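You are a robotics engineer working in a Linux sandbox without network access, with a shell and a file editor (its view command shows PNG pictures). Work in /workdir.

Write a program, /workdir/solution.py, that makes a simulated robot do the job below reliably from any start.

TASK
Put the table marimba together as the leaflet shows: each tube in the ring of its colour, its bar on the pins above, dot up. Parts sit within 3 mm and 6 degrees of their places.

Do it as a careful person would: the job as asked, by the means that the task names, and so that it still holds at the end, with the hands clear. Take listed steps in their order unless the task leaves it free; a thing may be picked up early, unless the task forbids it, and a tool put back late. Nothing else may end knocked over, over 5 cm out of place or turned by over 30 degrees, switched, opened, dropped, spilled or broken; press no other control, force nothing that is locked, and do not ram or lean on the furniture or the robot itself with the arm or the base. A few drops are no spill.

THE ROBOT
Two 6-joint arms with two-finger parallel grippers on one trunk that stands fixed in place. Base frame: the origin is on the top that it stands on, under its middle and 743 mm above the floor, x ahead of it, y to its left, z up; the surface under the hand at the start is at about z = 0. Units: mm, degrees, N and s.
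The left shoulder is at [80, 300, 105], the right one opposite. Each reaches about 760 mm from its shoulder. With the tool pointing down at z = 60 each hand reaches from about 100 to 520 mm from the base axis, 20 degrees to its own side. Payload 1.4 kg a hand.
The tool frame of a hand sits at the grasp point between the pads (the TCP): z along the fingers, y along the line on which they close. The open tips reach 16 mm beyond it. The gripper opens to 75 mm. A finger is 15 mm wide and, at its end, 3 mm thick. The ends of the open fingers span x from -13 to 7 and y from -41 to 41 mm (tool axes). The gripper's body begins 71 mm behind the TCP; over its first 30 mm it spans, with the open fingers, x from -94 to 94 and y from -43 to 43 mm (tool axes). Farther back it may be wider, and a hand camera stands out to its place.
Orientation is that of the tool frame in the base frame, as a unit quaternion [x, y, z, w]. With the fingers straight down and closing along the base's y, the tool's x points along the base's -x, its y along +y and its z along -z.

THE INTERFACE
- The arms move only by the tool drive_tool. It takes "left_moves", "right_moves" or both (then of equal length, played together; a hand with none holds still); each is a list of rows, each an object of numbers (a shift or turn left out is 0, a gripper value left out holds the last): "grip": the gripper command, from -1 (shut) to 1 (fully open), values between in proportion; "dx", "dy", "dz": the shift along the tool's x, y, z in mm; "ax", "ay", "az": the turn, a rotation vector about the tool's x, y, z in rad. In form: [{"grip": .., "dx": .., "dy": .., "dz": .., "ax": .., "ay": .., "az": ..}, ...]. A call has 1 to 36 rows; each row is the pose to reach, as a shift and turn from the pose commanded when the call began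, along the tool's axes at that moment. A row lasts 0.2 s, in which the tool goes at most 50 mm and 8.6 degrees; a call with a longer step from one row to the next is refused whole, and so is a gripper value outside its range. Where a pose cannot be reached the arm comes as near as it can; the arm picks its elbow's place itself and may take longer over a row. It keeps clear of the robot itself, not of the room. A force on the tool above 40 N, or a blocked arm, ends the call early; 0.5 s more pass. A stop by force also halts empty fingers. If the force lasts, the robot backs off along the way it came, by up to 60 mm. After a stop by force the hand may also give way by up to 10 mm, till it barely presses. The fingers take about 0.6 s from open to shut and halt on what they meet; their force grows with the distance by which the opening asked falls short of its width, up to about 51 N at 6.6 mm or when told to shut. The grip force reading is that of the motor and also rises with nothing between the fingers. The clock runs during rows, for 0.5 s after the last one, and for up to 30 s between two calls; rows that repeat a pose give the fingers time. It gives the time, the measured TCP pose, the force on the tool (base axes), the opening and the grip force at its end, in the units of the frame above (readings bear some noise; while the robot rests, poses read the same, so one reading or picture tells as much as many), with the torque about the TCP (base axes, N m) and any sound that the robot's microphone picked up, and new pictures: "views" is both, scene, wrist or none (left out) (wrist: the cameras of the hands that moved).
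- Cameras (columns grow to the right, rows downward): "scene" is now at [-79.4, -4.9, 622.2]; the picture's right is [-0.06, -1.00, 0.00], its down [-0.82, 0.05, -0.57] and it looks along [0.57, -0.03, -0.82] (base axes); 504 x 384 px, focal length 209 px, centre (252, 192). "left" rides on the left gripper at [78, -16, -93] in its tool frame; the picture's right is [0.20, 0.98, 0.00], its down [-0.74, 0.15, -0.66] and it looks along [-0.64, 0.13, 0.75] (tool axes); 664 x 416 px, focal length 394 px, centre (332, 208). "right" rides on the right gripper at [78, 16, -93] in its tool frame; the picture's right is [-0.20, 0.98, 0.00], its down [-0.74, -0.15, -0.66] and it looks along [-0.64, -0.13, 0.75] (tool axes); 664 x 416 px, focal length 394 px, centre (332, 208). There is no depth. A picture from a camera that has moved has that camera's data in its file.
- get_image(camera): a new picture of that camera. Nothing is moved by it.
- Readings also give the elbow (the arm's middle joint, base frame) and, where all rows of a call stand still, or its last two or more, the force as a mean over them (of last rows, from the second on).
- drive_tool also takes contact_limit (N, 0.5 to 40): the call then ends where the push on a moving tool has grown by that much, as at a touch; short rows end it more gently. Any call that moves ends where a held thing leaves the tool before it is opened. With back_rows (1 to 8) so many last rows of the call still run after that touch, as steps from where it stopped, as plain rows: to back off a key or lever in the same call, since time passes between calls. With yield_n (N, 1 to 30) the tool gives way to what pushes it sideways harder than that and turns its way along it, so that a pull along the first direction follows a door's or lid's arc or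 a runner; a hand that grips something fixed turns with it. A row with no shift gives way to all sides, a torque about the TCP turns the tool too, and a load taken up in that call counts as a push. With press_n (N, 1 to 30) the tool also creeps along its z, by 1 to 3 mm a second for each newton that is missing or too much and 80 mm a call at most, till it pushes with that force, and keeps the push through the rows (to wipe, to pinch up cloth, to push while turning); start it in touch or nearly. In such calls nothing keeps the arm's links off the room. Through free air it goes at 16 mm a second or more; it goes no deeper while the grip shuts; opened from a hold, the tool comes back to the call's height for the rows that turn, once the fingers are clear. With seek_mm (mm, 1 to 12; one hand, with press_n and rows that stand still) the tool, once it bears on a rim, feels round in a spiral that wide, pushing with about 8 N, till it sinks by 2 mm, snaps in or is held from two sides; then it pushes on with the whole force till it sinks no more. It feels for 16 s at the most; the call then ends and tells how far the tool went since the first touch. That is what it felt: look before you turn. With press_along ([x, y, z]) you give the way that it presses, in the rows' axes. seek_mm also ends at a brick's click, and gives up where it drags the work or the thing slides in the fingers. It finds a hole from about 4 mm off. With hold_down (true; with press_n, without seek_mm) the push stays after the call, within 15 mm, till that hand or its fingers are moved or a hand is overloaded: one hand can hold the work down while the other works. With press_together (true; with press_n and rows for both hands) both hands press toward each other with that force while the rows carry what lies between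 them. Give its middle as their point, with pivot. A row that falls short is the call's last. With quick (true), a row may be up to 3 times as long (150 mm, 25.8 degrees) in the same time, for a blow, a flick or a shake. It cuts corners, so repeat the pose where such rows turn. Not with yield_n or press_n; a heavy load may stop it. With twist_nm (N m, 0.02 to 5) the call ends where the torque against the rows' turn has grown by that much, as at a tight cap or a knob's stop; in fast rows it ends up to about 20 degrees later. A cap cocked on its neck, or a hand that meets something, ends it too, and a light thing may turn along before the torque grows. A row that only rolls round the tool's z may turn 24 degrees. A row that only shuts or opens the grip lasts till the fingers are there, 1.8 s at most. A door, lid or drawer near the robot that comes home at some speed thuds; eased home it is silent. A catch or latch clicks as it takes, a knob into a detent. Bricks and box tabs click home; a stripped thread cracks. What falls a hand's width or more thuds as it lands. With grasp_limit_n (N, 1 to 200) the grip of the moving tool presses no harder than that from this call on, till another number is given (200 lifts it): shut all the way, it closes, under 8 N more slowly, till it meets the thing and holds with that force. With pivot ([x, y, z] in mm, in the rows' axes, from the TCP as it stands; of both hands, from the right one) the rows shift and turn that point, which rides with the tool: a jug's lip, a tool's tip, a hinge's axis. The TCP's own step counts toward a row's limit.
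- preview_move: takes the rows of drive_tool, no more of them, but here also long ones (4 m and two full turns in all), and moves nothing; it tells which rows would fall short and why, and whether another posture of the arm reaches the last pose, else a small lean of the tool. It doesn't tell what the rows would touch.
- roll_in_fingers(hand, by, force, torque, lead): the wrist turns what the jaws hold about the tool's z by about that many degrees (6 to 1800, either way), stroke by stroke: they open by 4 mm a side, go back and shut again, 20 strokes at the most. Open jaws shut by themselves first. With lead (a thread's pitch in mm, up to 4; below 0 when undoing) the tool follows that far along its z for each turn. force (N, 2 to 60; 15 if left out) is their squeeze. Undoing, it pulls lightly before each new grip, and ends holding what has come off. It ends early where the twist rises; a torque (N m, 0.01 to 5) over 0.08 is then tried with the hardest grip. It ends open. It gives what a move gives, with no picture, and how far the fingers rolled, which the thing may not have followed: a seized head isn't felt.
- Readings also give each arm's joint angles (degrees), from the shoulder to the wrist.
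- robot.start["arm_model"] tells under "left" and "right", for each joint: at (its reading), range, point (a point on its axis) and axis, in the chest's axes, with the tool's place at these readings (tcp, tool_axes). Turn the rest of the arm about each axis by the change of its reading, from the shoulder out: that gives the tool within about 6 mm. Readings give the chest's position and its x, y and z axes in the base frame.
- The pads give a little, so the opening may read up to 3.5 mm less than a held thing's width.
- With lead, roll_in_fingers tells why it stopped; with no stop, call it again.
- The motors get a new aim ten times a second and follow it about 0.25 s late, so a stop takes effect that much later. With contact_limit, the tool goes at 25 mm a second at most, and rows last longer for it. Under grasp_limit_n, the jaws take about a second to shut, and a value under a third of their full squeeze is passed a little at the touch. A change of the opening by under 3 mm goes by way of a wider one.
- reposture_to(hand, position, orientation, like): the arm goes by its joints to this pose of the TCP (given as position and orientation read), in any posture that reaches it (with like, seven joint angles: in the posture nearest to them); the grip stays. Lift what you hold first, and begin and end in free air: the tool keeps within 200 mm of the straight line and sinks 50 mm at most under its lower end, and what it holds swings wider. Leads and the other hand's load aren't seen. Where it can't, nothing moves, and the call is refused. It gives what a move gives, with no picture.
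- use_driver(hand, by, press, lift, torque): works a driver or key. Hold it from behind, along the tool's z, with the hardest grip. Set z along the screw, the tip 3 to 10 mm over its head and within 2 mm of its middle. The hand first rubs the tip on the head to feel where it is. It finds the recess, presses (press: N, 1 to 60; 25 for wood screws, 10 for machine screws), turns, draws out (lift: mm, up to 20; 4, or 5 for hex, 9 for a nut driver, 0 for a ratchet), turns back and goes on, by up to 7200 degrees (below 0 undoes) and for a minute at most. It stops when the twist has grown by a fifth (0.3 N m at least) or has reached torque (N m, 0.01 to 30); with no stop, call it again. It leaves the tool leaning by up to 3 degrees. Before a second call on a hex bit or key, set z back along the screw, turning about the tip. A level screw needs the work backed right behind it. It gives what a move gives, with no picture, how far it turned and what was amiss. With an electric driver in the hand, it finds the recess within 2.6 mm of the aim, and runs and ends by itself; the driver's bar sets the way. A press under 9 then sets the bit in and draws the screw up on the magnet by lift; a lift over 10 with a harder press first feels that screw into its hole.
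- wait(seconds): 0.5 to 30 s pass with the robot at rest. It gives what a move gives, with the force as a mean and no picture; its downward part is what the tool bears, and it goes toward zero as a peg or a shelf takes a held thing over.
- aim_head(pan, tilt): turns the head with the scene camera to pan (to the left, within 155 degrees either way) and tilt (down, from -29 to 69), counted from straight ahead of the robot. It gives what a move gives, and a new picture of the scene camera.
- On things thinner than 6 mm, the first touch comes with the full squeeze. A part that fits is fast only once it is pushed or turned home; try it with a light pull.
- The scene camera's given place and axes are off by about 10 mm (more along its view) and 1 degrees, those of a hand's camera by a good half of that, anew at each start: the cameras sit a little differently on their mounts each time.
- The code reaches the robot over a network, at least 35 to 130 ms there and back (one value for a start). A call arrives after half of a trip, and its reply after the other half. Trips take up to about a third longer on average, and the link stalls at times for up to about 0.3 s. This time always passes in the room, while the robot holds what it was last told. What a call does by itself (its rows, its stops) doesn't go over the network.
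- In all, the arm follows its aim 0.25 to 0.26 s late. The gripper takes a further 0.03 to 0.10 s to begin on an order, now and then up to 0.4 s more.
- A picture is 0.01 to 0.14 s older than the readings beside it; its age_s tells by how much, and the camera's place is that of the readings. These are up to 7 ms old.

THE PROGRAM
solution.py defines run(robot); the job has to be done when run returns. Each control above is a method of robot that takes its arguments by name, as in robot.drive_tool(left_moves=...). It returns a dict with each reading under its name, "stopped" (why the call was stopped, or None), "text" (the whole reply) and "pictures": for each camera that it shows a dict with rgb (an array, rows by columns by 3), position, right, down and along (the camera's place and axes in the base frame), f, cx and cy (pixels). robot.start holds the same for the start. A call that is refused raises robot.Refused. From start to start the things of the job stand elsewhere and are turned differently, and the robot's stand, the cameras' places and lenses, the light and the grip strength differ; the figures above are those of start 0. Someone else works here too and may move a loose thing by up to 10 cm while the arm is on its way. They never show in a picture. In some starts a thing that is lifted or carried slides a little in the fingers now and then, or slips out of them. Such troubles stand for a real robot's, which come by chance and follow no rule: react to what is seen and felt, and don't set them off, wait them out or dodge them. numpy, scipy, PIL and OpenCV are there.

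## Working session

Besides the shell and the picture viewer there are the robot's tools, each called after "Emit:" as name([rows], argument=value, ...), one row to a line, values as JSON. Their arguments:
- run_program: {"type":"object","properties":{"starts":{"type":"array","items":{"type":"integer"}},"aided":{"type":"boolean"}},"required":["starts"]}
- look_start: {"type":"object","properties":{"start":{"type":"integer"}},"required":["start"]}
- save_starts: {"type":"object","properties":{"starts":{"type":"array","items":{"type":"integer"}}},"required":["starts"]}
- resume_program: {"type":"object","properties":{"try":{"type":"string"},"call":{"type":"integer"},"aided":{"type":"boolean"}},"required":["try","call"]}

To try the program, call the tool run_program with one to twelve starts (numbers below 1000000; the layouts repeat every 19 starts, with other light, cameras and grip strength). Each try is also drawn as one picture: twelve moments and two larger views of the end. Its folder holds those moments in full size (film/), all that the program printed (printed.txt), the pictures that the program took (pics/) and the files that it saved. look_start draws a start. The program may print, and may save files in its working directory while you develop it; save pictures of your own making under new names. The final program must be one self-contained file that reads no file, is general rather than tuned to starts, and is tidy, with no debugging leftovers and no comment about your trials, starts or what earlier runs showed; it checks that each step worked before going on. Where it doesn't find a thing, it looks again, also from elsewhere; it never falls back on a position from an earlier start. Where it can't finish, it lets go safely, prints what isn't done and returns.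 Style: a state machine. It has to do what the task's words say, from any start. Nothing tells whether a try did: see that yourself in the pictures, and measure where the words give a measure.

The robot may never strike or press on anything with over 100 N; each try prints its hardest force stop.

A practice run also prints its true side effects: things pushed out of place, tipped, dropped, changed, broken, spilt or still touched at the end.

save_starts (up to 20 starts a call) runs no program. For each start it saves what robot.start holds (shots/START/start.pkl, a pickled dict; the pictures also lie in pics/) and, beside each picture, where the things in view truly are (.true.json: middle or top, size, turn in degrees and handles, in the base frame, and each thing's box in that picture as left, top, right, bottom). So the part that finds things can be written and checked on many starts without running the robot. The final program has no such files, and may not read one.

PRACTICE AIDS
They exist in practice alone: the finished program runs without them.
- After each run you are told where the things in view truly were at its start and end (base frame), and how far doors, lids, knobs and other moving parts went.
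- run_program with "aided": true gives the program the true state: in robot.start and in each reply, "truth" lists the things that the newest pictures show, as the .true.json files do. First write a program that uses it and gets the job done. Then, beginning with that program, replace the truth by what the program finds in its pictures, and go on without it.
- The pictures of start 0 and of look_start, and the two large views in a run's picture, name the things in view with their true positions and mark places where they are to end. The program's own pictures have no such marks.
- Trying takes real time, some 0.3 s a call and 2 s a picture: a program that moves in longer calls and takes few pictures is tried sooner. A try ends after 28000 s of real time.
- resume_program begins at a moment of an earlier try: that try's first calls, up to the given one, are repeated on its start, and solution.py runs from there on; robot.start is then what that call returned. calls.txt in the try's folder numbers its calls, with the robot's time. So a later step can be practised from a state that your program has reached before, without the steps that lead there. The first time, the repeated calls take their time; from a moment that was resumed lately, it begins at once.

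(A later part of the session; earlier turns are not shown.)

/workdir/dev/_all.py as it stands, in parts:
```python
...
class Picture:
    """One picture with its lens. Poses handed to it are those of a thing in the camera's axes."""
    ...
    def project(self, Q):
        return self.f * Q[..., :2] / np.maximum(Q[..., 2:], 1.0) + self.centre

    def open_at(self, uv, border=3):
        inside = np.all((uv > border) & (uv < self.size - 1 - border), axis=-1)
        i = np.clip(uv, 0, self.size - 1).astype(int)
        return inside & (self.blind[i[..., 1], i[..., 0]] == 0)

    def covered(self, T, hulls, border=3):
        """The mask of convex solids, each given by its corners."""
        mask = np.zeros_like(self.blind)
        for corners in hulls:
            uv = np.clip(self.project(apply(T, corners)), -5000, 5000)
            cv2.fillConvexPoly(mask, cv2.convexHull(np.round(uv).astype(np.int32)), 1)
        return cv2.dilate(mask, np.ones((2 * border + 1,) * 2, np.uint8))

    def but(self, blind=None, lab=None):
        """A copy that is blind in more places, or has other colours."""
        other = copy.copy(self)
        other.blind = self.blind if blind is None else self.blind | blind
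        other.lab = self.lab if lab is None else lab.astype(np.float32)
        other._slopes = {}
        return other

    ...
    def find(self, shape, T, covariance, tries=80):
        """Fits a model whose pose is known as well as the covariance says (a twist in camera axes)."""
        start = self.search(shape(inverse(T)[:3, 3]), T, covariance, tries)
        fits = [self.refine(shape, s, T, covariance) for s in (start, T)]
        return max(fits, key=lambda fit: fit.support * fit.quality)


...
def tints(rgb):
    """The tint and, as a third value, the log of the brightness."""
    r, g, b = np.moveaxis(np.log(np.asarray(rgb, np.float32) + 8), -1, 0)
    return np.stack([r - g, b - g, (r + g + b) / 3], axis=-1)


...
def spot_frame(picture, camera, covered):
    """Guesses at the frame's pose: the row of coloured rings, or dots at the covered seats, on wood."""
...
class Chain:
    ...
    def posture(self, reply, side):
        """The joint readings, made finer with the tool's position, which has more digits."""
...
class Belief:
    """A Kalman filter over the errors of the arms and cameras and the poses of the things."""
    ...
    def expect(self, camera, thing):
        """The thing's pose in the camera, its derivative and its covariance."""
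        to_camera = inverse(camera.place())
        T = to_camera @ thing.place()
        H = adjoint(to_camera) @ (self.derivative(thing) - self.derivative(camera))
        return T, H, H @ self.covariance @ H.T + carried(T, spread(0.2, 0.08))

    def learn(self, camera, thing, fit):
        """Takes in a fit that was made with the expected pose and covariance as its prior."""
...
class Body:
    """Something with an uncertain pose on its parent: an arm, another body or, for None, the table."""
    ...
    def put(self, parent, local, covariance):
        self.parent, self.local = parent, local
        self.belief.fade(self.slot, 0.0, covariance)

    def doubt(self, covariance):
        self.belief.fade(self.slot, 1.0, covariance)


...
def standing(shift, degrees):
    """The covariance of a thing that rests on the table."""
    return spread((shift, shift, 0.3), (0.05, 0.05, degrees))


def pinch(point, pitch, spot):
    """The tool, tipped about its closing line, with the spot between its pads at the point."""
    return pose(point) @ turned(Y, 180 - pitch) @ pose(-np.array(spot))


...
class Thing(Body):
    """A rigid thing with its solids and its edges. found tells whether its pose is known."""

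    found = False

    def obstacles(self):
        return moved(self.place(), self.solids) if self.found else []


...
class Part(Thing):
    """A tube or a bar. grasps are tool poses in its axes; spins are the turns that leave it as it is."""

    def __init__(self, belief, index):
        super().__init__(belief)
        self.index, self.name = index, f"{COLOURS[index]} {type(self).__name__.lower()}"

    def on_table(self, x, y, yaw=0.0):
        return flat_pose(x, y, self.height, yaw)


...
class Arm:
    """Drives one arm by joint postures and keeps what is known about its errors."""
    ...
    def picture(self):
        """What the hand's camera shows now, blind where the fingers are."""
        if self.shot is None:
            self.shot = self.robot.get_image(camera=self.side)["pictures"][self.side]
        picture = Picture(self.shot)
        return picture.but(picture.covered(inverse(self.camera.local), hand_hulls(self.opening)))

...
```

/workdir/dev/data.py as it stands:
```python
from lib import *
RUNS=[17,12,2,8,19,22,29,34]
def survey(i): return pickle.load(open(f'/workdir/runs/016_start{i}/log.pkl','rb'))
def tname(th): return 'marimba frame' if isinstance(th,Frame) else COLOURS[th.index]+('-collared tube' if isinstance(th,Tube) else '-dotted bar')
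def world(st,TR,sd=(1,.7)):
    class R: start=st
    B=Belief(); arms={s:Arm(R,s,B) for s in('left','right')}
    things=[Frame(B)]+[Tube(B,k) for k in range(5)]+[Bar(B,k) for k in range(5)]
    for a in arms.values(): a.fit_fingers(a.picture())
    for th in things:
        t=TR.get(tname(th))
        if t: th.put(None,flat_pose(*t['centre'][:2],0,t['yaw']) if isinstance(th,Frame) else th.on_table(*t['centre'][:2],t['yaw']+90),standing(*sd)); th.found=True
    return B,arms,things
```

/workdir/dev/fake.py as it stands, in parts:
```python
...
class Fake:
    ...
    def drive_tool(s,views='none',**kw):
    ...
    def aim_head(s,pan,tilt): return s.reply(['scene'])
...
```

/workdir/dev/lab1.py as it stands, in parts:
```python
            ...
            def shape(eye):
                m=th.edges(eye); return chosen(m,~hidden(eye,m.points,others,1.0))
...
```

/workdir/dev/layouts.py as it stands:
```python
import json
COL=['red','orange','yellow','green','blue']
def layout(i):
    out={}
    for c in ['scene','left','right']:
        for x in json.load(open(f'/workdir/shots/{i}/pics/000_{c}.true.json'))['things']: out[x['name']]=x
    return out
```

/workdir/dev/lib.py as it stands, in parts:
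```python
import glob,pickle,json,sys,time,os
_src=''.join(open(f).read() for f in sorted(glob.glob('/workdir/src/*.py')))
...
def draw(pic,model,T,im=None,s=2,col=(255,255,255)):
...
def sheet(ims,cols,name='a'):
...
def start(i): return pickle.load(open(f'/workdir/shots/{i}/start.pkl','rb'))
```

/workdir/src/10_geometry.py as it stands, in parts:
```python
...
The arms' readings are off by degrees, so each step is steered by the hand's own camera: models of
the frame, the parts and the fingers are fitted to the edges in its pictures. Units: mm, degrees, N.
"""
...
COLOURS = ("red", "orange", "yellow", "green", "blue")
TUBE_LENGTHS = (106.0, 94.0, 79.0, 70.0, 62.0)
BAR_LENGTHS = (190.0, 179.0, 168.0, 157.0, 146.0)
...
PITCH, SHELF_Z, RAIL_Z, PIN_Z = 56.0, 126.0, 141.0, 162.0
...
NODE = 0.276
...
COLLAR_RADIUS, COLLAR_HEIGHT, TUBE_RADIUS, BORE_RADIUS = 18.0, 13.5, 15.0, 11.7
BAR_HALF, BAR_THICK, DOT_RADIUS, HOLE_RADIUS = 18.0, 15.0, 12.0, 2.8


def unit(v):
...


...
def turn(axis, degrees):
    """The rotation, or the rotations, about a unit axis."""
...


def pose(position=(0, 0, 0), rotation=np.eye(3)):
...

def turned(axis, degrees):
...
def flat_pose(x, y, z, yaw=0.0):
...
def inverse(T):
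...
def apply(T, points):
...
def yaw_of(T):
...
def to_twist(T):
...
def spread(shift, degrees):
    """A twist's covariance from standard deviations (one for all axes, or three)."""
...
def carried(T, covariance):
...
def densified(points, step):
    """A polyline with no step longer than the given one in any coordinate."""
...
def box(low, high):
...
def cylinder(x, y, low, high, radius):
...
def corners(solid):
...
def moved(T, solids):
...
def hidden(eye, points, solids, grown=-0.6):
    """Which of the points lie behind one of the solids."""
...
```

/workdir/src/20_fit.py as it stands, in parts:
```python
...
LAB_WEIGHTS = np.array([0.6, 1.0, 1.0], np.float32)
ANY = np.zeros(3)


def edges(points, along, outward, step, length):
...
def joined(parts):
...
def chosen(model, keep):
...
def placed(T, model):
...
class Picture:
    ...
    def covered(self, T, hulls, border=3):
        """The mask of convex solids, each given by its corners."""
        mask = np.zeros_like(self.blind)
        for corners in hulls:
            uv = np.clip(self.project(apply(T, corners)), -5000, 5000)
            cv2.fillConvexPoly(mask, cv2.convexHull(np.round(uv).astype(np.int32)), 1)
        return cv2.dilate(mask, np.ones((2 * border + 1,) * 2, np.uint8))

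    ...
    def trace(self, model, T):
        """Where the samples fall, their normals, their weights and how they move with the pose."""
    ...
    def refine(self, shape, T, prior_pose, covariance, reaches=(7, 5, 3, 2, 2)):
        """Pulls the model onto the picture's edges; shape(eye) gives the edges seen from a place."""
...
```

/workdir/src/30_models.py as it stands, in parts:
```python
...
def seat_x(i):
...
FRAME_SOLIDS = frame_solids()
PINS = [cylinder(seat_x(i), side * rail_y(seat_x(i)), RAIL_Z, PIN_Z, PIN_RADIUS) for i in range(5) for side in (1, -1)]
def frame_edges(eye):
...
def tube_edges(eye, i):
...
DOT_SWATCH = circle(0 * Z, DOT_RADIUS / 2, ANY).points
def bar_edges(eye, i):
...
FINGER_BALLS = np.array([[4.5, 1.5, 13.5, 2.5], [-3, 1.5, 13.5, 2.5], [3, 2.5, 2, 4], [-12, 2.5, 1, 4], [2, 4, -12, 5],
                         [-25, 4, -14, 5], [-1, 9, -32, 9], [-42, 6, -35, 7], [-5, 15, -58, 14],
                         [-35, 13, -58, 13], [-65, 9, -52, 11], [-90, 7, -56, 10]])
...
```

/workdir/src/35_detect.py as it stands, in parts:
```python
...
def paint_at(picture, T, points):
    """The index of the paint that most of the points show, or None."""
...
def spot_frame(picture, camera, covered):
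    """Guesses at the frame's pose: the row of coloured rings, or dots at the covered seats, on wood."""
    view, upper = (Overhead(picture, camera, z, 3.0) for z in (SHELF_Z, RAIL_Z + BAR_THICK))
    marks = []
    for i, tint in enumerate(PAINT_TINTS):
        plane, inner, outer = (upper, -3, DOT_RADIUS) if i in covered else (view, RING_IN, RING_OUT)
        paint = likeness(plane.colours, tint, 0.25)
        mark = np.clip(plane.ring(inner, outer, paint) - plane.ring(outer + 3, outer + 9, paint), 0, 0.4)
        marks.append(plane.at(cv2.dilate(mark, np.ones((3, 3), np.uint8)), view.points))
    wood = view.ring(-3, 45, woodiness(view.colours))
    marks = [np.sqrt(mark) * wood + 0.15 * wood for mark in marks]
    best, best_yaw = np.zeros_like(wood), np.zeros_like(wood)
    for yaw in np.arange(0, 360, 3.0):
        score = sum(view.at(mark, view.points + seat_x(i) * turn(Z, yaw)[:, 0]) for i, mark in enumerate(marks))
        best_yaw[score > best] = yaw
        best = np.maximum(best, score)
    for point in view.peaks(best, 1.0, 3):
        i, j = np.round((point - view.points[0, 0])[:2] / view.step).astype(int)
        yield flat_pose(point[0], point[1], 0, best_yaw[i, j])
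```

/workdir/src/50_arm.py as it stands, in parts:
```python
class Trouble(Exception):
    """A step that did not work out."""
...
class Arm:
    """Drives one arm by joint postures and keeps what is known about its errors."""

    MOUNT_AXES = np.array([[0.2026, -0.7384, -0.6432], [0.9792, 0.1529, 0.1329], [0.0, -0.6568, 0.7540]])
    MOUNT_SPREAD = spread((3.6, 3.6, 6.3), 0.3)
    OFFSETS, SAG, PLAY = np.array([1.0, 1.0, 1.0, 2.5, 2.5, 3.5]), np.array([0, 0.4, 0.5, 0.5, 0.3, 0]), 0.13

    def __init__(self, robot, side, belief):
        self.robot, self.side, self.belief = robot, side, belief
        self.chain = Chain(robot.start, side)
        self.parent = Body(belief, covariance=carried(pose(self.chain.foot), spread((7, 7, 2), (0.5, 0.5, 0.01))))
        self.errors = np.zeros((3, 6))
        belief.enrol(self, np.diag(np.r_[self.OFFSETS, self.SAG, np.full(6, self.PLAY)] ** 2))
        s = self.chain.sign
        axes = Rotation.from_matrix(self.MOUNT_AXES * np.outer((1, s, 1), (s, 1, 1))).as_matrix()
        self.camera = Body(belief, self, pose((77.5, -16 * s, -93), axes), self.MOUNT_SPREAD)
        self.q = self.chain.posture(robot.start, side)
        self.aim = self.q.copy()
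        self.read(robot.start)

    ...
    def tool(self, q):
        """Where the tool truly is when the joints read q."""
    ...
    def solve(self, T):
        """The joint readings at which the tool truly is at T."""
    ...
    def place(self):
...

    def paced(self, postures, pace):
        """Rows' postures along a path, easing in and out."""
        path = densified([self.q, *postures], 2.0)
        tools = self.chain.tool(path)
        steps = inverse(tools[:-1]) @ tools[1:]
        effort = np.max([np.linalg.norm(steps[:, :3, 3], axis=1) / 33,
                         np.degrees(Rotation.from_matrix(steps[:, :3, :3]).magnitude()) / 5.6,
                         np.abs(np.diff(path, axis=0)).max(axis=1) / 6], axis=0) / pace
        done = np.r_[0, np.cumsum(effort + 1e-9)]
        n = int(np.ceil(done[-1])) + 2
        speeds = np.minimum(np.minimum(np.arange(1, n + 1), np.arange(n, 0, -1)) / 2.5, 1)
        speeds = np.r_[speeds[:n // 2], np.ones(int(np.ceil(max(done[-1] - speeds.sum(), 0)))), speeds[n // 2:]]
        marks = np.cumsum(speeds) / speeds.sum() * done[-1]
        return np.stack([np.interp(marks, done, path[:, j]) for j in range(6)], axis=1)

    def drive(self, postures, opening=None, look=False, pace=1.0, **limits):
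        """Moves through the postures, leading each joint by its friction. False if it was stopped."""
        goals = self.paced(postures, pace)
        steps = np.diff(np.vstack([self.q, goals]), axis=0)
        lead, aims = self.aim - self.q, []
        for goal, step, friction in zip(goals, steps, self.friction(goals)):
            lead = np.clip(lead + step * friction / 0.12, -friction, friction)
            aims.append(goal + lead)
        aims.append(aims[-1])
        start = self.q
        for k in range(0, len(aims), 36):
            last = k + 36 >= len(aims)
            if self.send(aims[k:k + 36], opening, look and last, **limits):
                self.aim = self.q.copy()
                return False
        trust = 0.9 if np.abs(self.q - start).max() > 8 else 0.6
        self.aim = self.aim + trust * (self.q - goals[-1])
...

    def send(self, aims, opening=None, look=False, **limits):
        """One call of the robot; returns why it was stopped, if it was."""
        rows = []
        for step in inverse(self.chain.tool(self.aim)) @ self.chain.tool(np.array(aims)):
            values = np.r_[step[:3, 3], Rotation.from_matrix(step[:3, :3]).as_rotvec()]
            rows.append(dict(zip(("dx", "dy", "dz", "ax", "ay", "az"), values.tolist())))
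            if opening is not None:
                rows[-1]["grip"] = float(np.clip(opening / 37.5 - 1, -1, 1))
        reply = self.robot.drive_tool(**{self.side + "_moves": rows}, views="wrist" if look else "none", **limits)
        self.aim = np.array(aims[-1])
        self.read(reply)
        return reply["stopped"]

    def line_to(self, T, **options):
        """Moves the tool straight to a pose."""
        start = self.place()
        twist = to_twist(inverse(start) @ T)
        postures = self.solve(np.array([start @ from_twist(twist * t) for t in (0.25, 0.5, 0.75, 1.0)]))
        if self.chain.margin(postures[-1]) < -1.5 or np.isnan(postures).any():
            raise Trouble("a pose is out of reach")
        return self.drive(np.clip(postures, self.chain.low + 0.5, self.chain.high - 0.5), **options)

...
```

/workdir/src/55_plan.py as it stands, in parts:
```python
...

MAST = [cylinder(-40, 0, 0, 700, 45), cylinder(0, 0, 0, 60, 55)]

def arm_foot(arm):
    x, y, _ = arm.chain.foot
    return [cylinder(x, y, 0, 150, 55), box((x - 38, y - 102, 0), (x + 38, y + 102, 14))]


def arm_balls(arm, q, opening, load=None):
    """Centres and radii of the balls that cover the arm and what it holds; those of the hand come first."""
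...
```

View /workdir/view/a.png

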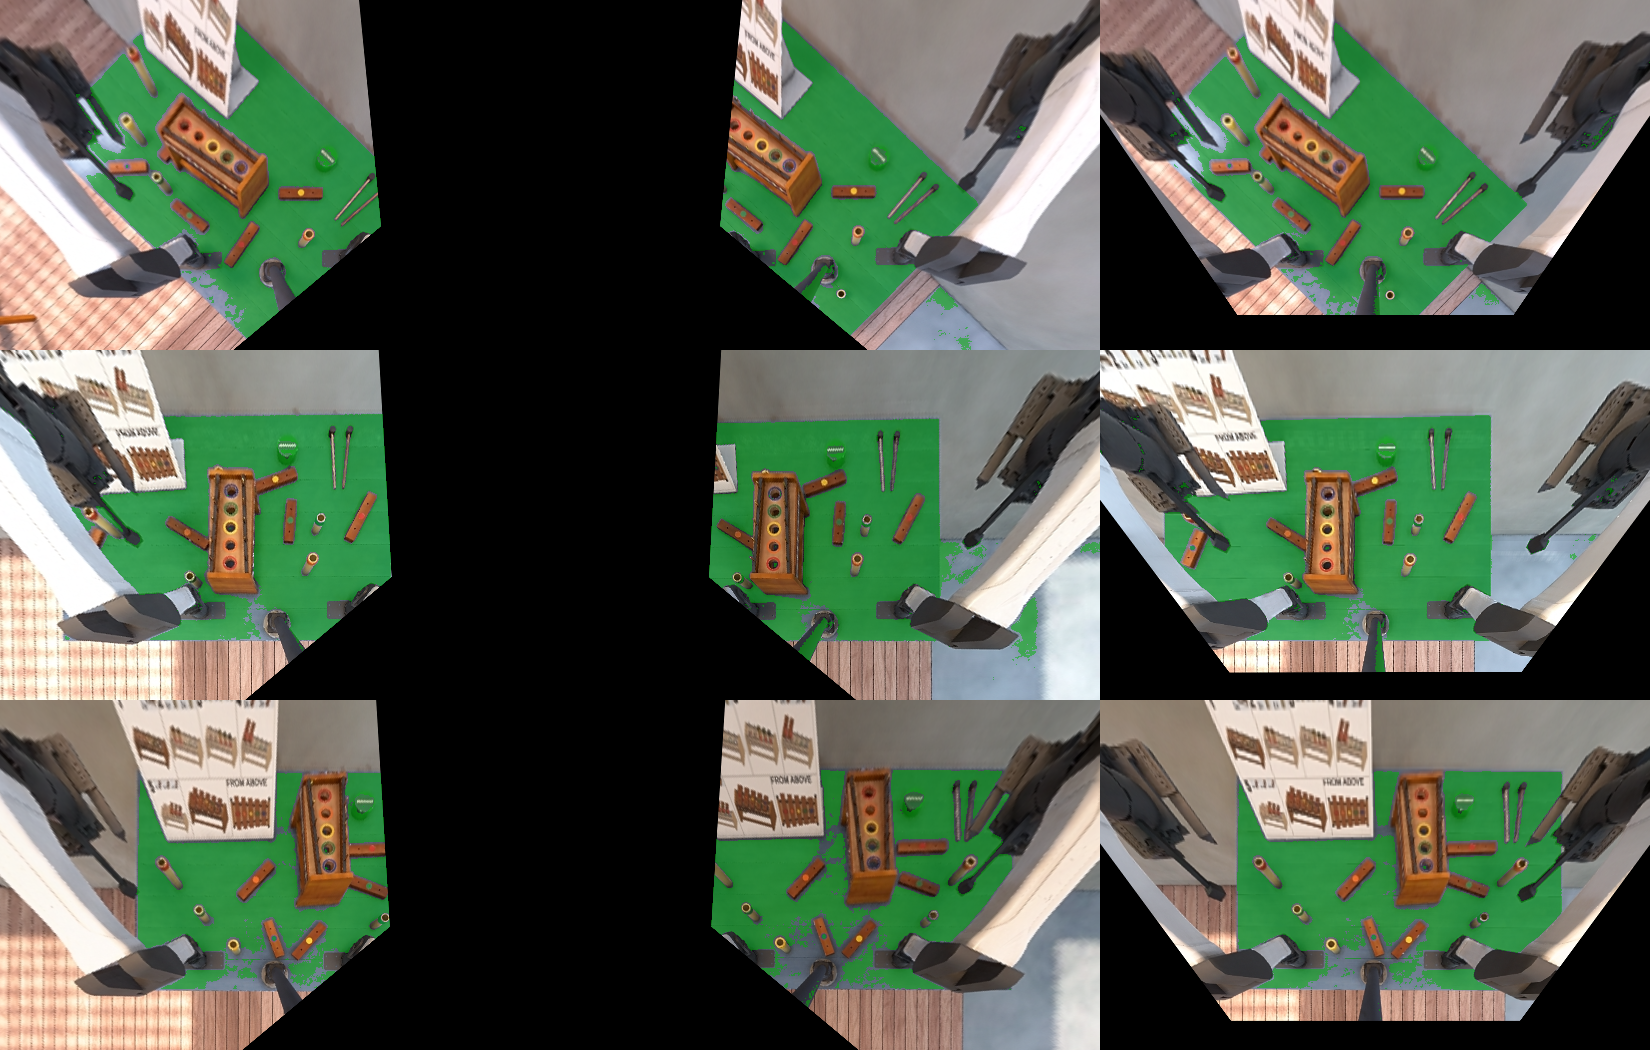

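```bash
cd /workdir; cat > src/37_table.py <<'E'


class Table:
    """What the scene camera shows of the table top, as maps on a grid."""

    STEP = 10.0
    GRID = np.stack(np.meshgrid(np.arange(-300, 1050, STEP), np.arange(-1000, 1000, STEP), 0, indexing="ij"), -1)[:, :, 0]

    def __init__(self):
        self.seen, self.bare, self.pale, self.wooden = np.zeros((4,) + self.GRID.shape[:2], bool)

    def read(self, picture, camera):
        colours = cv2.GaussianBlur(tints(picture.rgb), (0, 0), 0.6)
        Q = apply(inverse(camera), self.GRID)
        uv = picture.project(Q).astype(np.float32)
        seen = picture.open_at(uv) & (Q[..., 2] > 100)
        colours = cv2.remap(colours, uv, None, cv2.INTER_LINEAR)[seen]
        blue, bright = colours[:, 1] - colours[:, 0], colours[:, 2]
        usual = np.median(np.r_[blue[blue > 0.12], 0.35])
        self.seen |= seen
        self.bare[seen] = (blue > 0.3 * usual) & (colours[:, 1] > 0.02) & (bright > 3.9)
        self.pale[seen] = (blue < 0.3 * usual) & (blue > -0.45) & (bright > 4.4)
        self.wooden[seen] = blue < -0.25

    def at(self, values, points):
        index = np.round((points[..., :2] - self.GRID[0, 0, :2]) / self.STEP).astype(int)
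        index = np.clip(index, 0, np.array(values.shape) - 1)
        return values[index[..., 0], index[..., 1]]

    def room(self, blocked):
        """Each cell's distance from the nearest blocked patch; single cells don't count."""
        patches = cv2.morphologyEx(blocked.astype(np.uint8), cv2.MORPH_OPEN, np.ones((2, 2), np.uint8))
        return cv2.distanceTransform(1 - patches, cv2.DIST_L2, 5) * self.STEP

    def within(self, points):
        """The cells inside the convex hull of the points."""
        index = np.round((points[:, 1::-1] - self.GRID[0, 0, 1::-1]) / self.STEP).astype(np.int32)
        return cv2.fillConvexPoly(np.zeros(self.seen.shape, np.uint8), cv2.convexHull(index), 1) > 0

    def border(self, yaws, depths, length):
        """The stretch where bare table gives way to something pale: its pose (x into that) and seen length."""
        across, best = np.arange(-1100, 1101, self.STEP), (None, 0.0)
        grid = np.stack(np.meshgrid(depths, across, 0, indexing="ij"), -1)[:, :, 0]
        for yaw in yaws:
            bare, pale = ([self.at(values, apply(turned(Z, yaw), grid + side * d * X)) for d in (7, 25)]
                          for values, side in ((self.bare, -1), (self.pale, 1)))
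            behind = self.at(self.bare, apply(turned(Z, yaw), grid + 25 * X))
            step = (0.5 * (bare[0] & pale[0]) + 0.5 * (bare[1] & pale[1]) - behind).astype(np.float32)
            sums = cv2.blur(step, (int(length / self.STEP), 1), borderType=cv2.BORDER_CONSTANT) * length
            i = np.unravel_index(sums.argmax(), sums.shape)
            if sums[i] > best[1]:
                ties = across[sums[i[0]] > sums[i] - 12]
                best = (turned(Z, yaw) @ pose((depths[i[0]], ties.mean(), 0)), sums[i], np.ptp(ties))
        return best

    def fences(self):
        """Solids for the wall and for the leaflet that leans before it, or None if they don't show."""
        wall, length, *_ = self.border(np.arange(-90, 91, 3.0), np.arange(300, 1050, self.STEP), 1400)
        if length < 300:
            return None
        depth = -inverse(wall)[0, 3]
        leaflet, length, *doubt = self.border(yaw_of(wall) + np.arange(-20, 21, 2.0),
                                              np.arange(depth - 450, depth - 100, self.STEP), LEAFLET_WIDTH)
        if length < 80:
            return None
        half = (LEAFLET_WIDTH + doubt[0]) / 2 + 10
        return (moved(wall, [box((-10, -3000, 0), (500, 3000, 1500))])
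                + moved(leaflet @ turned(Y, 20), [box((-8, -half, -10), (130, half, 300))]))
E
python - <<'E'
s=open('/workdir/src/10_geometry.py').read()
s=s.replace("= 18.0, 15.0, 12.0, 2.8\n","= 18.0, 15.0, 12.0, 2.8\nLEAFLET_WIDTH = 420.0\n")
open('/workdir/src/10_geometry.py','w').write(s)
s=open('/workdir/src/55_plan.py').read()
s=s.replace("MAST = [cylinder(-40, 0, 0, 700, 45), cylinder(0, 0, 0, 60, 55)]","MAST = [cylinder(0, 0, 0, 60, 56)] + moved(turned(Y, -9), [cylinder(0, 0, 0, 700, 28)])")
s=s.replace("""    return [cylinder(x, y, 0, 150, 55), box((x - 38, y - 102, 0), (x + 38, y + 102, 14))]
""","""    return [cylinder(x, y, 0, 150, 45), box((x - 38, y - 102, 0), (x + 38, y + 102, 14))]


def arm_solids(arm):
    \"\"\"Coarse solids around a whole arm as it stands.\"\"\"
    centres, radii = arm_balls(arm, arm.q, arm.opening)
    large = np.r_[np.flatnonzero(radii > 21), 0, len(FINGER_BALLS), len(FINGER_BALLS) - 1, 2 * len(FINGER_BALLS) - 1]
    sizes = np.maximum(radii[large] + 10, 35)
    return arm_foot(arm) + [cylinder(x, y, z - r, z + r, r) for (x, y, z), r in zip(centres[large], sizes)]
""")
open('/workdir/src/55_plan.py','w').write(s)
E
cd dev; cat > tb2.py <<'E'
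from data import *
from layouts import layout
def leaf(i):
    for k in range(i%19,59,19):
        if 'leaflet' in layout(k): return layout(k)['leaflet']
def rd(tb,shot,arms):
    pic=Picture(shot); pic=pic.but(pic.covered(inverse(pic.told),[corners(s) for a in arms for s in arm_solids(a)],0)); tb.read(pic,pic.told); return pic
def rep(i,tb):
    t=time.time(); f=tb.fences(); L=leaf(i)
    if f is None: return f'{i}:None'
    W=f[0].pose@pose((-255,0,0)); P=f[1].pose@pose((-61,0,-145)); s=f'{i}: w{-inverse(W)[0,3]:.0f}/{yaw_of(W):.0f}'
    if L: d=inverse(flat_pose(*L['centre'][:2],0,L['yaw']+90))@P; s+=f' l{d[0,3]:.0f},{d[1,3]:.0f},{yaw_of(d):.0f},{f[1].half[1]:.0f}'
    return s
out=[]
for i in range(38):
    B,arms,_=world(start(i),{}) if 0 else (0,{s:Arm(type('R',(),dict(start=start(i))),s,Belief()) for s in('left','right')},0); tb=Table(); rd(tb,start(i)['pictures']['scene'],arms.values()); out.append(rep(i,tb))
print(' | '.join(out)); out=[]; ims=[]
for i in RUNS:
    st,LOG=survey(i); arms=[Arm(type('R',(),dict(start=st)),s,Belief()) for s in('left','right')]; tb=Table()
    for a,q in zip(arms,LOG[3]['q']): a.q=q
    pic=rd(tb,LOG[3]['shot'],arms); out.append(rep(i,tb))
    t=time.time(); T=next(spot_frame(pic,pic.told,()),None); Tc=inverse(pic.told)@T; f=pic.find(frame_edges,Tc,carried(Tc,standing(6,3))+spread(8,.7)); fr=LOG[3]['truth']['marimba frame']; d=inverse(flat_pose(*fr['centre'][:2],0,fr['yaw']))@T
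    print(i,d[:2,3],round(yaw_of(d)),round(f.quality,2),round(f.support),round(time.time()-t,1))
    im=np.dstack([tb.bare*200+tb.pale*200,tb.pale*200+tb.seen*50,tb.wooden*150+tb.pale*100]).clip(0,255).astype('u1')[::-1,::-1]; ims.append(cv2.resize(im,None,fx=2,fy=2,interpolation=0))
print(' | '.join(out)); sheet(ims,4)
E
python tb2.py
```

```text
0: w540/-3 l-223,-1108,15,330 | 1: w800/0 l217,-169,-10,235 | 2: w900/0 l308,-801,16,235 | 3: w870/90 l-255,502,105,235 | 4: w790/0 l282,-912,16,235 | 5: w820/0 l161,-222,-25,235 | 6: w810/0 l-101,-77,-4,320 | 7: w800/0 l-378,-1206,-4,275 | 8: w840/0 | 9: w750/0 l219,-69,-11,235 | 10: w790/3 | 11: w780/0 l153,-100,-25,235 | 12: w830/0 l208,-998,13,235 | 13: w800/0 l-58,-1271,7,335 | 14: w350/0 l-172,-1266,10,300 | 15: w820/0 l-94,16,1,230 | 16:None | 17: w600/-45 | 18: w820/0 l-90,-94,-5,330 | 19:None | 20: w850/0 l251,-139,-8,235 | 21: w850/0 l256,-764,16,235 | 22: w800/0 l184,-763,19,235 | 23: w790/0 l-102,10,2,230 | 24: w790/0 l-121,-1,1,225 | 25: w790/0 l102,-718,14,235 | 26: w820/0 l-82,22,-4,230 | 27: w830/3 | 28: w740/0 l302,-731,27,235 | 29: w790/0 | 30: w790/0 l-76,-7,-9,230 | 31: w800/0 l218,-229,-21,235 | 32: w770/0 l-117,-62,-1,315 | 33: w790/3 l-103,7,-3,230 | 34: w830/0 l-75,5,-3,230 | 35: w350/0 l-483,-1180,0,310 | 36: w630/-45 | 37: w840/0 l-76,-116,-1,320
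17 [-14.08   0.41] 1 0.63 86 4.7
12 [-1.34  2.08] -2 0.75 106 4.4
2 [-12.35  37.12] 2 0.57 86 4.7
8 [13.25  6.42] 0 0.66 84 5.0
19 [-4.65  2.33] 2 0.63 73 4.3
22 [9.86 2.47] 1 0.79 160 4.1
29 [5.4  1.82] 0 0.71 118 3.9
34 [ 4.23 11.17] -1 0.77 135 4.3
17: w610/-45 | 12: w830/0 l-90,8,-3,230 | 2: w890/0 l-32,41,0,240 | 8: w830/0 | 19: w820/0 l-96,15,-2,230 | 22: w810/0 l-96,24,1,230 | 29: w800/0 | 34: w830/0 l-75,15,-1,230
```

View /workdir/view/a.png

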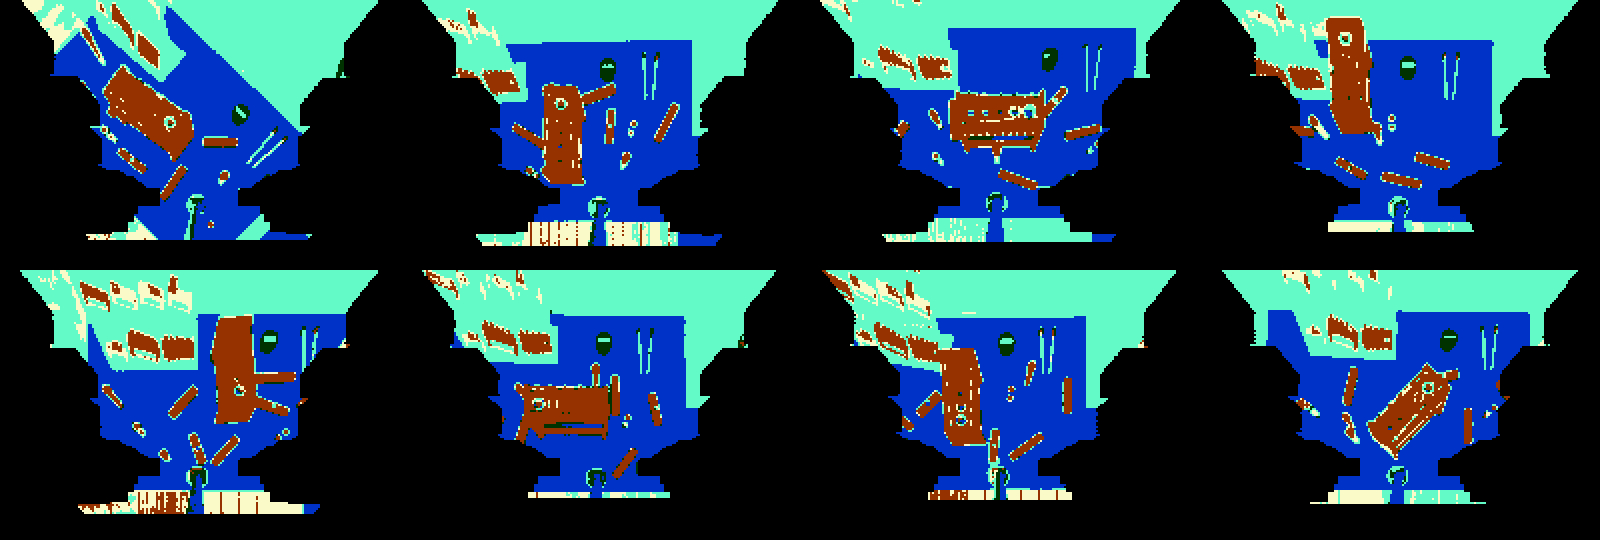

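```bash
cd /workdir; python - <<'E'
s=open('src/35_detect.py').read()
a=s.index("    marks = [np.sqrt(mark) * wood"); b=s.index("        best_yaw[score > best] = yaw")
s=s[:a]+'''    marks = [((np.sqrt(mark) + 0.15) * wood).astype(np.float32) for mark in marks]
    best, best_yaw = np.zeros_like(wood), np.zeros_like(wood)
    for yaw in np.arange(0, 360, 3.0):
        shift = -turn(Z, yaw)[1::-1, 0] / view.step
        score = sum(cv2.warpAffine(mark, np.c_[np.eye(2), seat_x(i) * shift], mark.shape[::-1], flags=cv2.INTER_NEAREST)
                    for i, mark in enumerate(marks))
'''+s[b:]
open('src/35_detect.py','w').write(s)
s=open('src/37_table.py').read()
s=s.replace("np.arange(depth - 450, depth - 100, self.STEP)","np.arange(depth - 400, depth - 180, self.STEP)")
open('src/37_table.py','w').write(s)

s=open('src/50_arm.py').read()
a=s.index("    def paced(self"); b=s.index("    def send(self")
s=s[:a]+'''    def paced(self, postures, pace):
        """Rows' postures along a path, easing in and out."""
        path = densified(postures, 2.0)
        tools = self.chain.tool(path)
        steps = inverse(tools[:-1]) @ tools[1:]
        effort = np.max([np.linalg.norm(steps[:, :3, 3], axis=1) / 33,
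                         np.degrees(Rotation.from_matrix(steps[:, :3, :3]).magnitude()) / 5.6,
                         np.abs(np.diff(path, axis=0)).max(axis=1) / 6], axis=0) / pace
        done = np.r_[0, np.cumsum(effort + 1e-9)]
        n = int(np.ceil(done[-1])) + 2
        speeds = np.minimum(np.minimum(np.arange(1, n + 1), np.arange(n, 0, -1)) / 2.5, 1)
        speeds = np.r_[speeds[:n // 2], np.ones(int(np.ceil(max(done[-1] - speeds.sum(), 0)))), speeds[n // 2:]]
        marks = np.cumsum(speeds) / speeds.sum() * done[-1]
        return np.stack([np.interp(marks, done, path[:, j]) for j in range(6)], axis=1)

    def drive(self, postures, opening=None, look=False, pace=1.0, touching=False):
        """Moves through the postures, leading each joint by its friction."""
        lead = np.clip(self.aim - self.q, -self.friction(self.q), self.friction(self.q))
        start = self.aim - lead
        goals = self.paced([start, *postures], pace)
        aims = []
        for goal, step, friction in zip(goals, np.diff(np.vstack([start, goals]), axis=0), self.friction(goals)):
            lead = np.clip(lead + step * friction / 0.12, -friction, friction)
            aims.append(goal + lead)
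        aims.append(aims[-1])
        for k in range(0, len(aims), 36):
            self.send(aims[k:k + 36], opening, look and k + 36 >= len(aims))
        if not touching:
            self.aim = self.aim + (0.9 if np.abs(self.q - start).max() > 8 else 0.6) * (self.q - goals[-1])

'''+s[b:]
a=s.index("    def send(self"); b=s.index("    def line_to(self")
s=s[:a]+'''    def send(self, aims, opening=None, look=False):
        """One call of the robot, whose rows count from the pose last commanded."""
        rows = []
        for step in inverse(self.chain.tool(self.aim)) @ self.chain.tool(np.array(aims)):
            values = np.r_[step[:3, 3], Rotation.from_matrix(step[:3, :3]).as_rotvec()]
            rows.append(dict(zip(("dx", "dy", "dz", "ax", "ay", "az"), values.tolist())))
            if opening is not None:
                rows[-1]["grip"] = float(np.clip(opening / 37.5 - 1, -1, 1))
        reply = self.robot.drive_tool(**{self.side + "_moves": rows}, views="wrist" if look else "none")
        self.read(reply)
        self.aim = self.q.copy() if reply["stopped"] else np.array(aims[-1])
        if reply["stopped"]:
            raise Trouble(f"the {self.side} arm was stopped: {reply['stopped']}")

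'''+s[b:]
s=s.replace("        return self.drive(np.clip(postures","        self.drive(np.clip(postures")
s=s.replace("    OFFSETS, SAG, PLAY =","    PARKED = np.array([-25.0, -30.0, 95.0, 75.0, 90.0, 0.0])\n    OFFSETS, SAG, PLAY =")
s=s.replace("        self.aim = self.q.copy()\n        self.read(robot.start)","        self.aim, self.load = self.q.copy(), None\n        self.read(robot.start)")
open('src/50_arm.py','w').write(s)
E
cat > src/47_things.py <<'E'


# ---------------------------------------------------------------- the things of the job

def standing(shift, degrees):
    """The covariance of a thing that rests on the table."""
    return spread((shift, shift, 0.3), (0.05, 0.05, degrees))


def pinch(point, pitch, spot):
    """The tool, tipped about its closing line, with the spot between its pads at the point."""
    return pose(point) @ turned(Y, 180 - pitch) @ pose(-np.array(spot))


def tip_height(tool):
    """The height of the fingertips' lowest corner."""
    return apply(tool, [(7, 0, 16), (-5, 0, 16), (-17, 0, 2)])[..., 2].min(axis=-1)


class Thing(Body):
    """A rigid thing with its solids and its edges. found tells whether its pose is known."""

    found = False

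    def obstacles(self):
        return moved(self.place(), self.solids) if self.found else []

    def slack(self):
        """The covariance of a push that the thing may have had."""
        return standing(10, 5)

    def shows_its_colour(self, picture, T):
        return True


class Frame(Thing):
    name, solids = "frame", FRAME_SOLIDS + PINS

    def __init__(self, belief):
        super().__init__(belief)
        self.seated = []

    def edges(self, eye):
        """Its own edges and, counting less, those of the parts in it."""
        models = [frame_edges(eye)]
        for part in self.seated:
            model = placed(part.local, part.edges(apply(inverse(part.local), eye)))
            models.append(model._replace(length=0.3 * model.length))
        return joined(models)


class Part(Thing):
    """A tube or a bar.

    grasps are tool poses in its axes, spins the turns that leave it as it is, and slants the ways
    in which the closing fingers may stand askew. seat is its pose in the frame; it enters the seat
    at the height entry over that, and the points keys lead the way.
    """

    width = 2 * BAR_HALF

    def __init__(self, belief, index):
        super().__init__(belief)
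        self.index, self.name = index, f"{COLOURS[index]} {type(self).__name__.lower()}"

    def on_table(self, x, y, yaw=0.0):
        return flat_pose(x, y, self.height, yaw)

    def slack(self):
        return standing(10, 8) if self.parent is None else spread(5, 5)

    def shows_its_colour(self, picture, T):
        return paint_at(picture, T, self.swatch(inverse(T)[:3, 3])) in (self.index, None)


class Tube(Part):
    spins, slants, slant_costs = turned(Z, np.arange(0, 360, 10.0)), np.eye(4)[None], np.zeros(1)
    swatch = staticmethod(collar_swatch)

    def __init__(self, belief, index):
        super().__init__(belief, index)
        self.height = TUBE_LENGTHS[index]
        self.seat = pose((seat_x(index), 0, SHELF_Z + COLLAR_HEIGHT))
        self.entry, self.keys = self.height - COLLAR_HEIGHT, np.array([-self.height * Z])
        self.solids = [cylinder(0, 0, -COLLAR_HEIGHT, 0, COLLAR_RADIUS), cylinder(0, 0, -self.height, 0, TUBE_RADIUS)]
        self.balls = np.array([[0, 0, -z, TUBE_RADIUS] for z in np.linspace(8, self.height - TUBE_RADIUS, 5)])
        pitches = np.arange(-20, 66, 5.0)
        self.grasps = np.array([pinch(-COLLAR_HEIGHT / 2 * Z, p, (-2, 0, 5)) for p in pitches])
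        self.grasp_costs = (pitches / 18) ** 2

    def edges(self, eye):
        return tube_edges(eye, self.index)

    def release(self, grasps):
        """How high over its seat the part is let go, so that the fingertips stay off the frame."""
        return np.maximum(0, 2.5 - COLLAR_HEIGHT - tip_height(grasps))


class Bar(Part):
    spins = turned(Z, np.array([0.0, 180.0]))
    slants = np.array([turned(Z, yaw) @ turned(X, lean) for yaw in (0, -12, 12) for lean in (0, -6, 6)])
    slant_costs = np.add.outer((0, 3, 3), (0, 2, 2)).ravel()

    def __init__(self, belief, index):
        super().__init__(belief, index)
        self.height, half = BAR_THICK, BAR_LENGTHS[index] / 2
        self.seat = flat_pose(seat_x(index), 0, RAIL_Z + BAR_THICK, 90)
        self.entry = PIN_Z - RAIL_Z
        self.keys = np.array([(side * NODE * 2 * half, 0, -BAR_THICK) for side in (1, -1)])
        self.solids = [box((-half, -BAR_HALF, -BAR_THICK), (half, BAR_HALF, 0))]
        self.balls = np.array([[x, y, -7.5, 7.5] for x in np.linspace(7 - half, half - 7, 7) for y in (-11, 11)])
        ways = np.array(list(itertools.product(np.arange(-25, 41, 5.0), np.arange(-60, 61, 12.0))))
        self.grasps = np.array([pinch((along, 0, 2.5 - BAR_THICK - tip_height(pinch(0 * Z, p, 0 * Z))), p, 0 * Z)
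                                for p, along in ways])
        self.grasp_costs = (ways[:, 0] / 20) ** 2 + ((ways[:, 1] + 4) / 20) ** 2

    def edges(self, eye):
        return bar_edges(eye, self.index)

    def swatch(self, eye):
        return DOT_SWATCH

    def release(self, grasps):
        return np.zeros(np.shape(grasps)[:-2])
E
cat > src/60_workplace.py <<'E'


# ---------------------------------------------------------------- keeping track of everything

View = namedtuple("View", "camera picture")


class Workplace:
    """The arms, the things and the table, as far as the pictures have shown them."""

    def __init__(self, robot):
        self.robot, self.belief = robot, Belief()
        self.arms = [Arm(robot, side, self.belief) for side in ("left", "right")]
        self.head = Body(self.belief)
        self.scene_camera = Body(self.belief, self.head, covariance=spread((8, 8, 14), 1.1))
        self.frame = Frame(self.belief)
        self.parts = [kind(self.belief, i) for kind in (Tube, Bar) for i in range(5)]
        self.things = [self.frame] + self.parts
        self.table, self.fences, self.scenes = Table(), None, []
        self.footholds = [(0, 0, 0)] + [arm.chain.foot for arm in self.arms]

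    def other(self, arm):
        return self.arms[arm is self.arms[0]]

    def loose(self):
        """The parts that are not yet in the frame, in the leaflet's order."""
        return [part for part in self.parts if part not in self.frame.seated]

    def solids(self, *but):
        return [solid for thing in self.things if thing not in but for solid in thing.obstacles()]

    def obstacles(self, arm, *but):
        """All that the arm has to keep clear of, with the other arm taken as parked."""
        other = self.other(arm)
        return MAST + self.fences + arm_solids(other, other.PARKED) + self.solids(arm.load, *but)

    def hand_view(self, arm):
        picture = arm.picture()
        return View(arm.camera, picture.but(self.mask(arm.camera, picture, MAST + arm_solids(self.other(arm)))))

    def scene_view(self, pan, tilt):
        picture = Picture(self.robot.aim_head(pan=pan, tilt=tilt)["pictures"]["scene"])
        self.head.local = picture.told
        robot = MAST + [solid for arm in self.arms for solid in arm_solids(arm)]
        self.scenes.append(picture.but(self.mask(self.scene_camera, picture, robot)))
        return View(self.scene_camera, self.scenes[-1])

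    @staticmethod
    def mask(camera, picture, solids, border=0):
        return picture.covered(inverse(camera.place()), [corners(solid) for solid in solids], border)

    def map_table(self):
        """Draws the table from the newest scene pictures, leaving out what is known to stand on it."""
        self.table = Table()
        for picture in self.scenes:
            self.head.local = picture.told
            blind = self.mask(self.scene_camera, picture, self.solids(), 4)
            self.table.read(picture.but(blind), self.scene_camera.place())

    def shape(self, thing):
        """The thing's edges that nothing else hides, as a function of the eye."""
        others = moved(inverse(thing.place()), self.solids(thing))

        def visible(eye):
            model = thing.edges(eye)
            return chosen(model, ~hidden(eye, model.points + 2 * unit(eye - model.points), others, 0.5))
        return visible

    def track(self, view, thing, least=GOOD_FIT):
        """Fits the thing where it is expected or close by. True if it is there, None if it is out of view."""
        camera, picture = view
        T, _, covariance = self.belief.expect(camera, thing)
        shape = self.shape(thing)
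        uv, _, weight, _ = picture.trace(shape(inverse(T)[:3, 3]), T)
        if weight[picture.open_at(uv)].sum() < ENOUGH_EDGES:
            return None
        fit = picture.find(shape, T, covariance)
        change = to_twist(fit.pose @ inverse(T))
        strained = change @ np.linalg.solve(covariance, change) > 25
        if strained or fit.quality < 0.88:
            loose = picture.find(shape, T, covariance + carried(T, thing.slack()))
            if loose.quality > least and loose.support > (0.95 if strained else 1.12) * fit.support:
                thing.doubt(thing.slack())
                fit = loose
        if fit.quality < least or fit.support < ENOUGH_EDGES / 2 or not thing.shows_its_colour(picture, fit.pose):
            return False
        self.belief.learn(camera, thing, fit)
        return True

    def confirm(self, view, thing, guess, least=SURE_FIT):
        """Takes a guess at a lost thing for its pose if its edges are there."""
        thing.put(None, guess, standing(25, 6))
        T, _, covariance = self.belief.expect(view.camera, thing)
        fit = view.picture.refine(self.shape(thing), T, T, covariance, (9, 7, 5, 3, 2, 2))
        if fit.quality > least and fit.support > ENOUGH_EDGES and thing.shows_its_colour(view.picture, fit.pose):
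            self.belief.learn(view.camera, thing, fit)
            thing.found = True
            self.footholds.append(thing.place()[:3, 3])
        return thing.found

    def find_frame(self, view, least=GOOD_FIT):
        covered = [part.index for part in self.frame.seated if isinstance(part, Bar)]
        self.frame.found = False
        return any(self.confirm(view, self.frame, guess, least)
                   for guess in spot_frame(view.picture, view.camera.place(), covered))

    def find_parts(self, view):
        """Looks for the lost parts wherever the picture shows no known thing."""
        camera, picture = view
        known = self.solids()
        for spot, kind in ((spot_tubes, Tube), (spot_bars, Bar)):
            lost = {part.index: part for part in self.parts if isinstance(part, kind) and not part.found}
            guesses = spot(picture.but(self.mask(camera, picture, known)), camera.place()) if lost else ()
            for index, guess in guesses:
                if index in lost and not lost[index].found:
                    self.confirm(view, lost[index], guess)

    def scan(self, view):
        """Checks all that the picture shows, and looks in it for what is missing."""
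        if self.track(view, self.frame) is False and not self.find_frame(view):
            raise Trouble("the frame is not where it was")
        for part in self.loose():
            if part.found and part.parent is None and self.well_seen(view, part):
                part.found = self.track(view, part) is not False
        self.find_parts(view)

    def well_seen(self, view, part):
        eye, points = view.camera.place()[:3, 3], part.place()[None, :3, 3]
        return (sharpness(view.camera.place(), view.picture, points)[0] > 0.3
                and not hidden(eye, points, self.solids(part), 10)[0])
E
python - <<'E'
s=open('/workdir/src/55_plan.py').read()
s=s.replace('''def arm_solids(arm):
    """Coarse solids around a whole arm as it stands."""
    centres, radii = arm_balls(arm, arm.q, arm.opening)''','''def arm_solids(arm, q=None):
    """Coarse solids around a whole arm, as it stands or in another posture."""
    centres, radii = arm_balls(arm, arm.q if q is None else q, 75.0)''')
open('/workdir/src/55_plan.py','w').write(s)
s=open('/workdir/src/20_fit.py').read()
s=s.replace("ANY = np.zeros(3)\n","ANY = np.zeros(3)\nGOOD_FIT, SURE_FIT, SCENE_FIT, ENOUGH_EDGES = 0.55, 0.76, 0.42, 22.0\n")
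s=s.replace('''        for corners in hulls:
            uv = np.clip(self.project(apply(T, corners)), -5000, 5000)
            cv2.fillConvexPoly(mask, cv2.convexHull(np.round(uv).astype(np.int32)), 1)
''','''        for hull in hulls:
            Q = apply(T, hull)
            ahead, behind = Q[Q[:, 2] > 10, None], Q[Q[:, 2] <= 10]
            cuts = ahead + (behind - ahead) * (ahead[..., 2:] - 10) / (ahead[..., 2:] - behind[:, 2:])
            if len(ahead):
                uv = self.project(np.vstack([ahead[:, 0], cuts.reshape(-1, 3)]))
                cv2.fillConvexPoly(mask, cv2.convexHull(np.round(uv).astype(np.int32)), 1)
''')
open('/workdir/src/20_fit.py','w').write(s)
E
```

```text
(no output)
```

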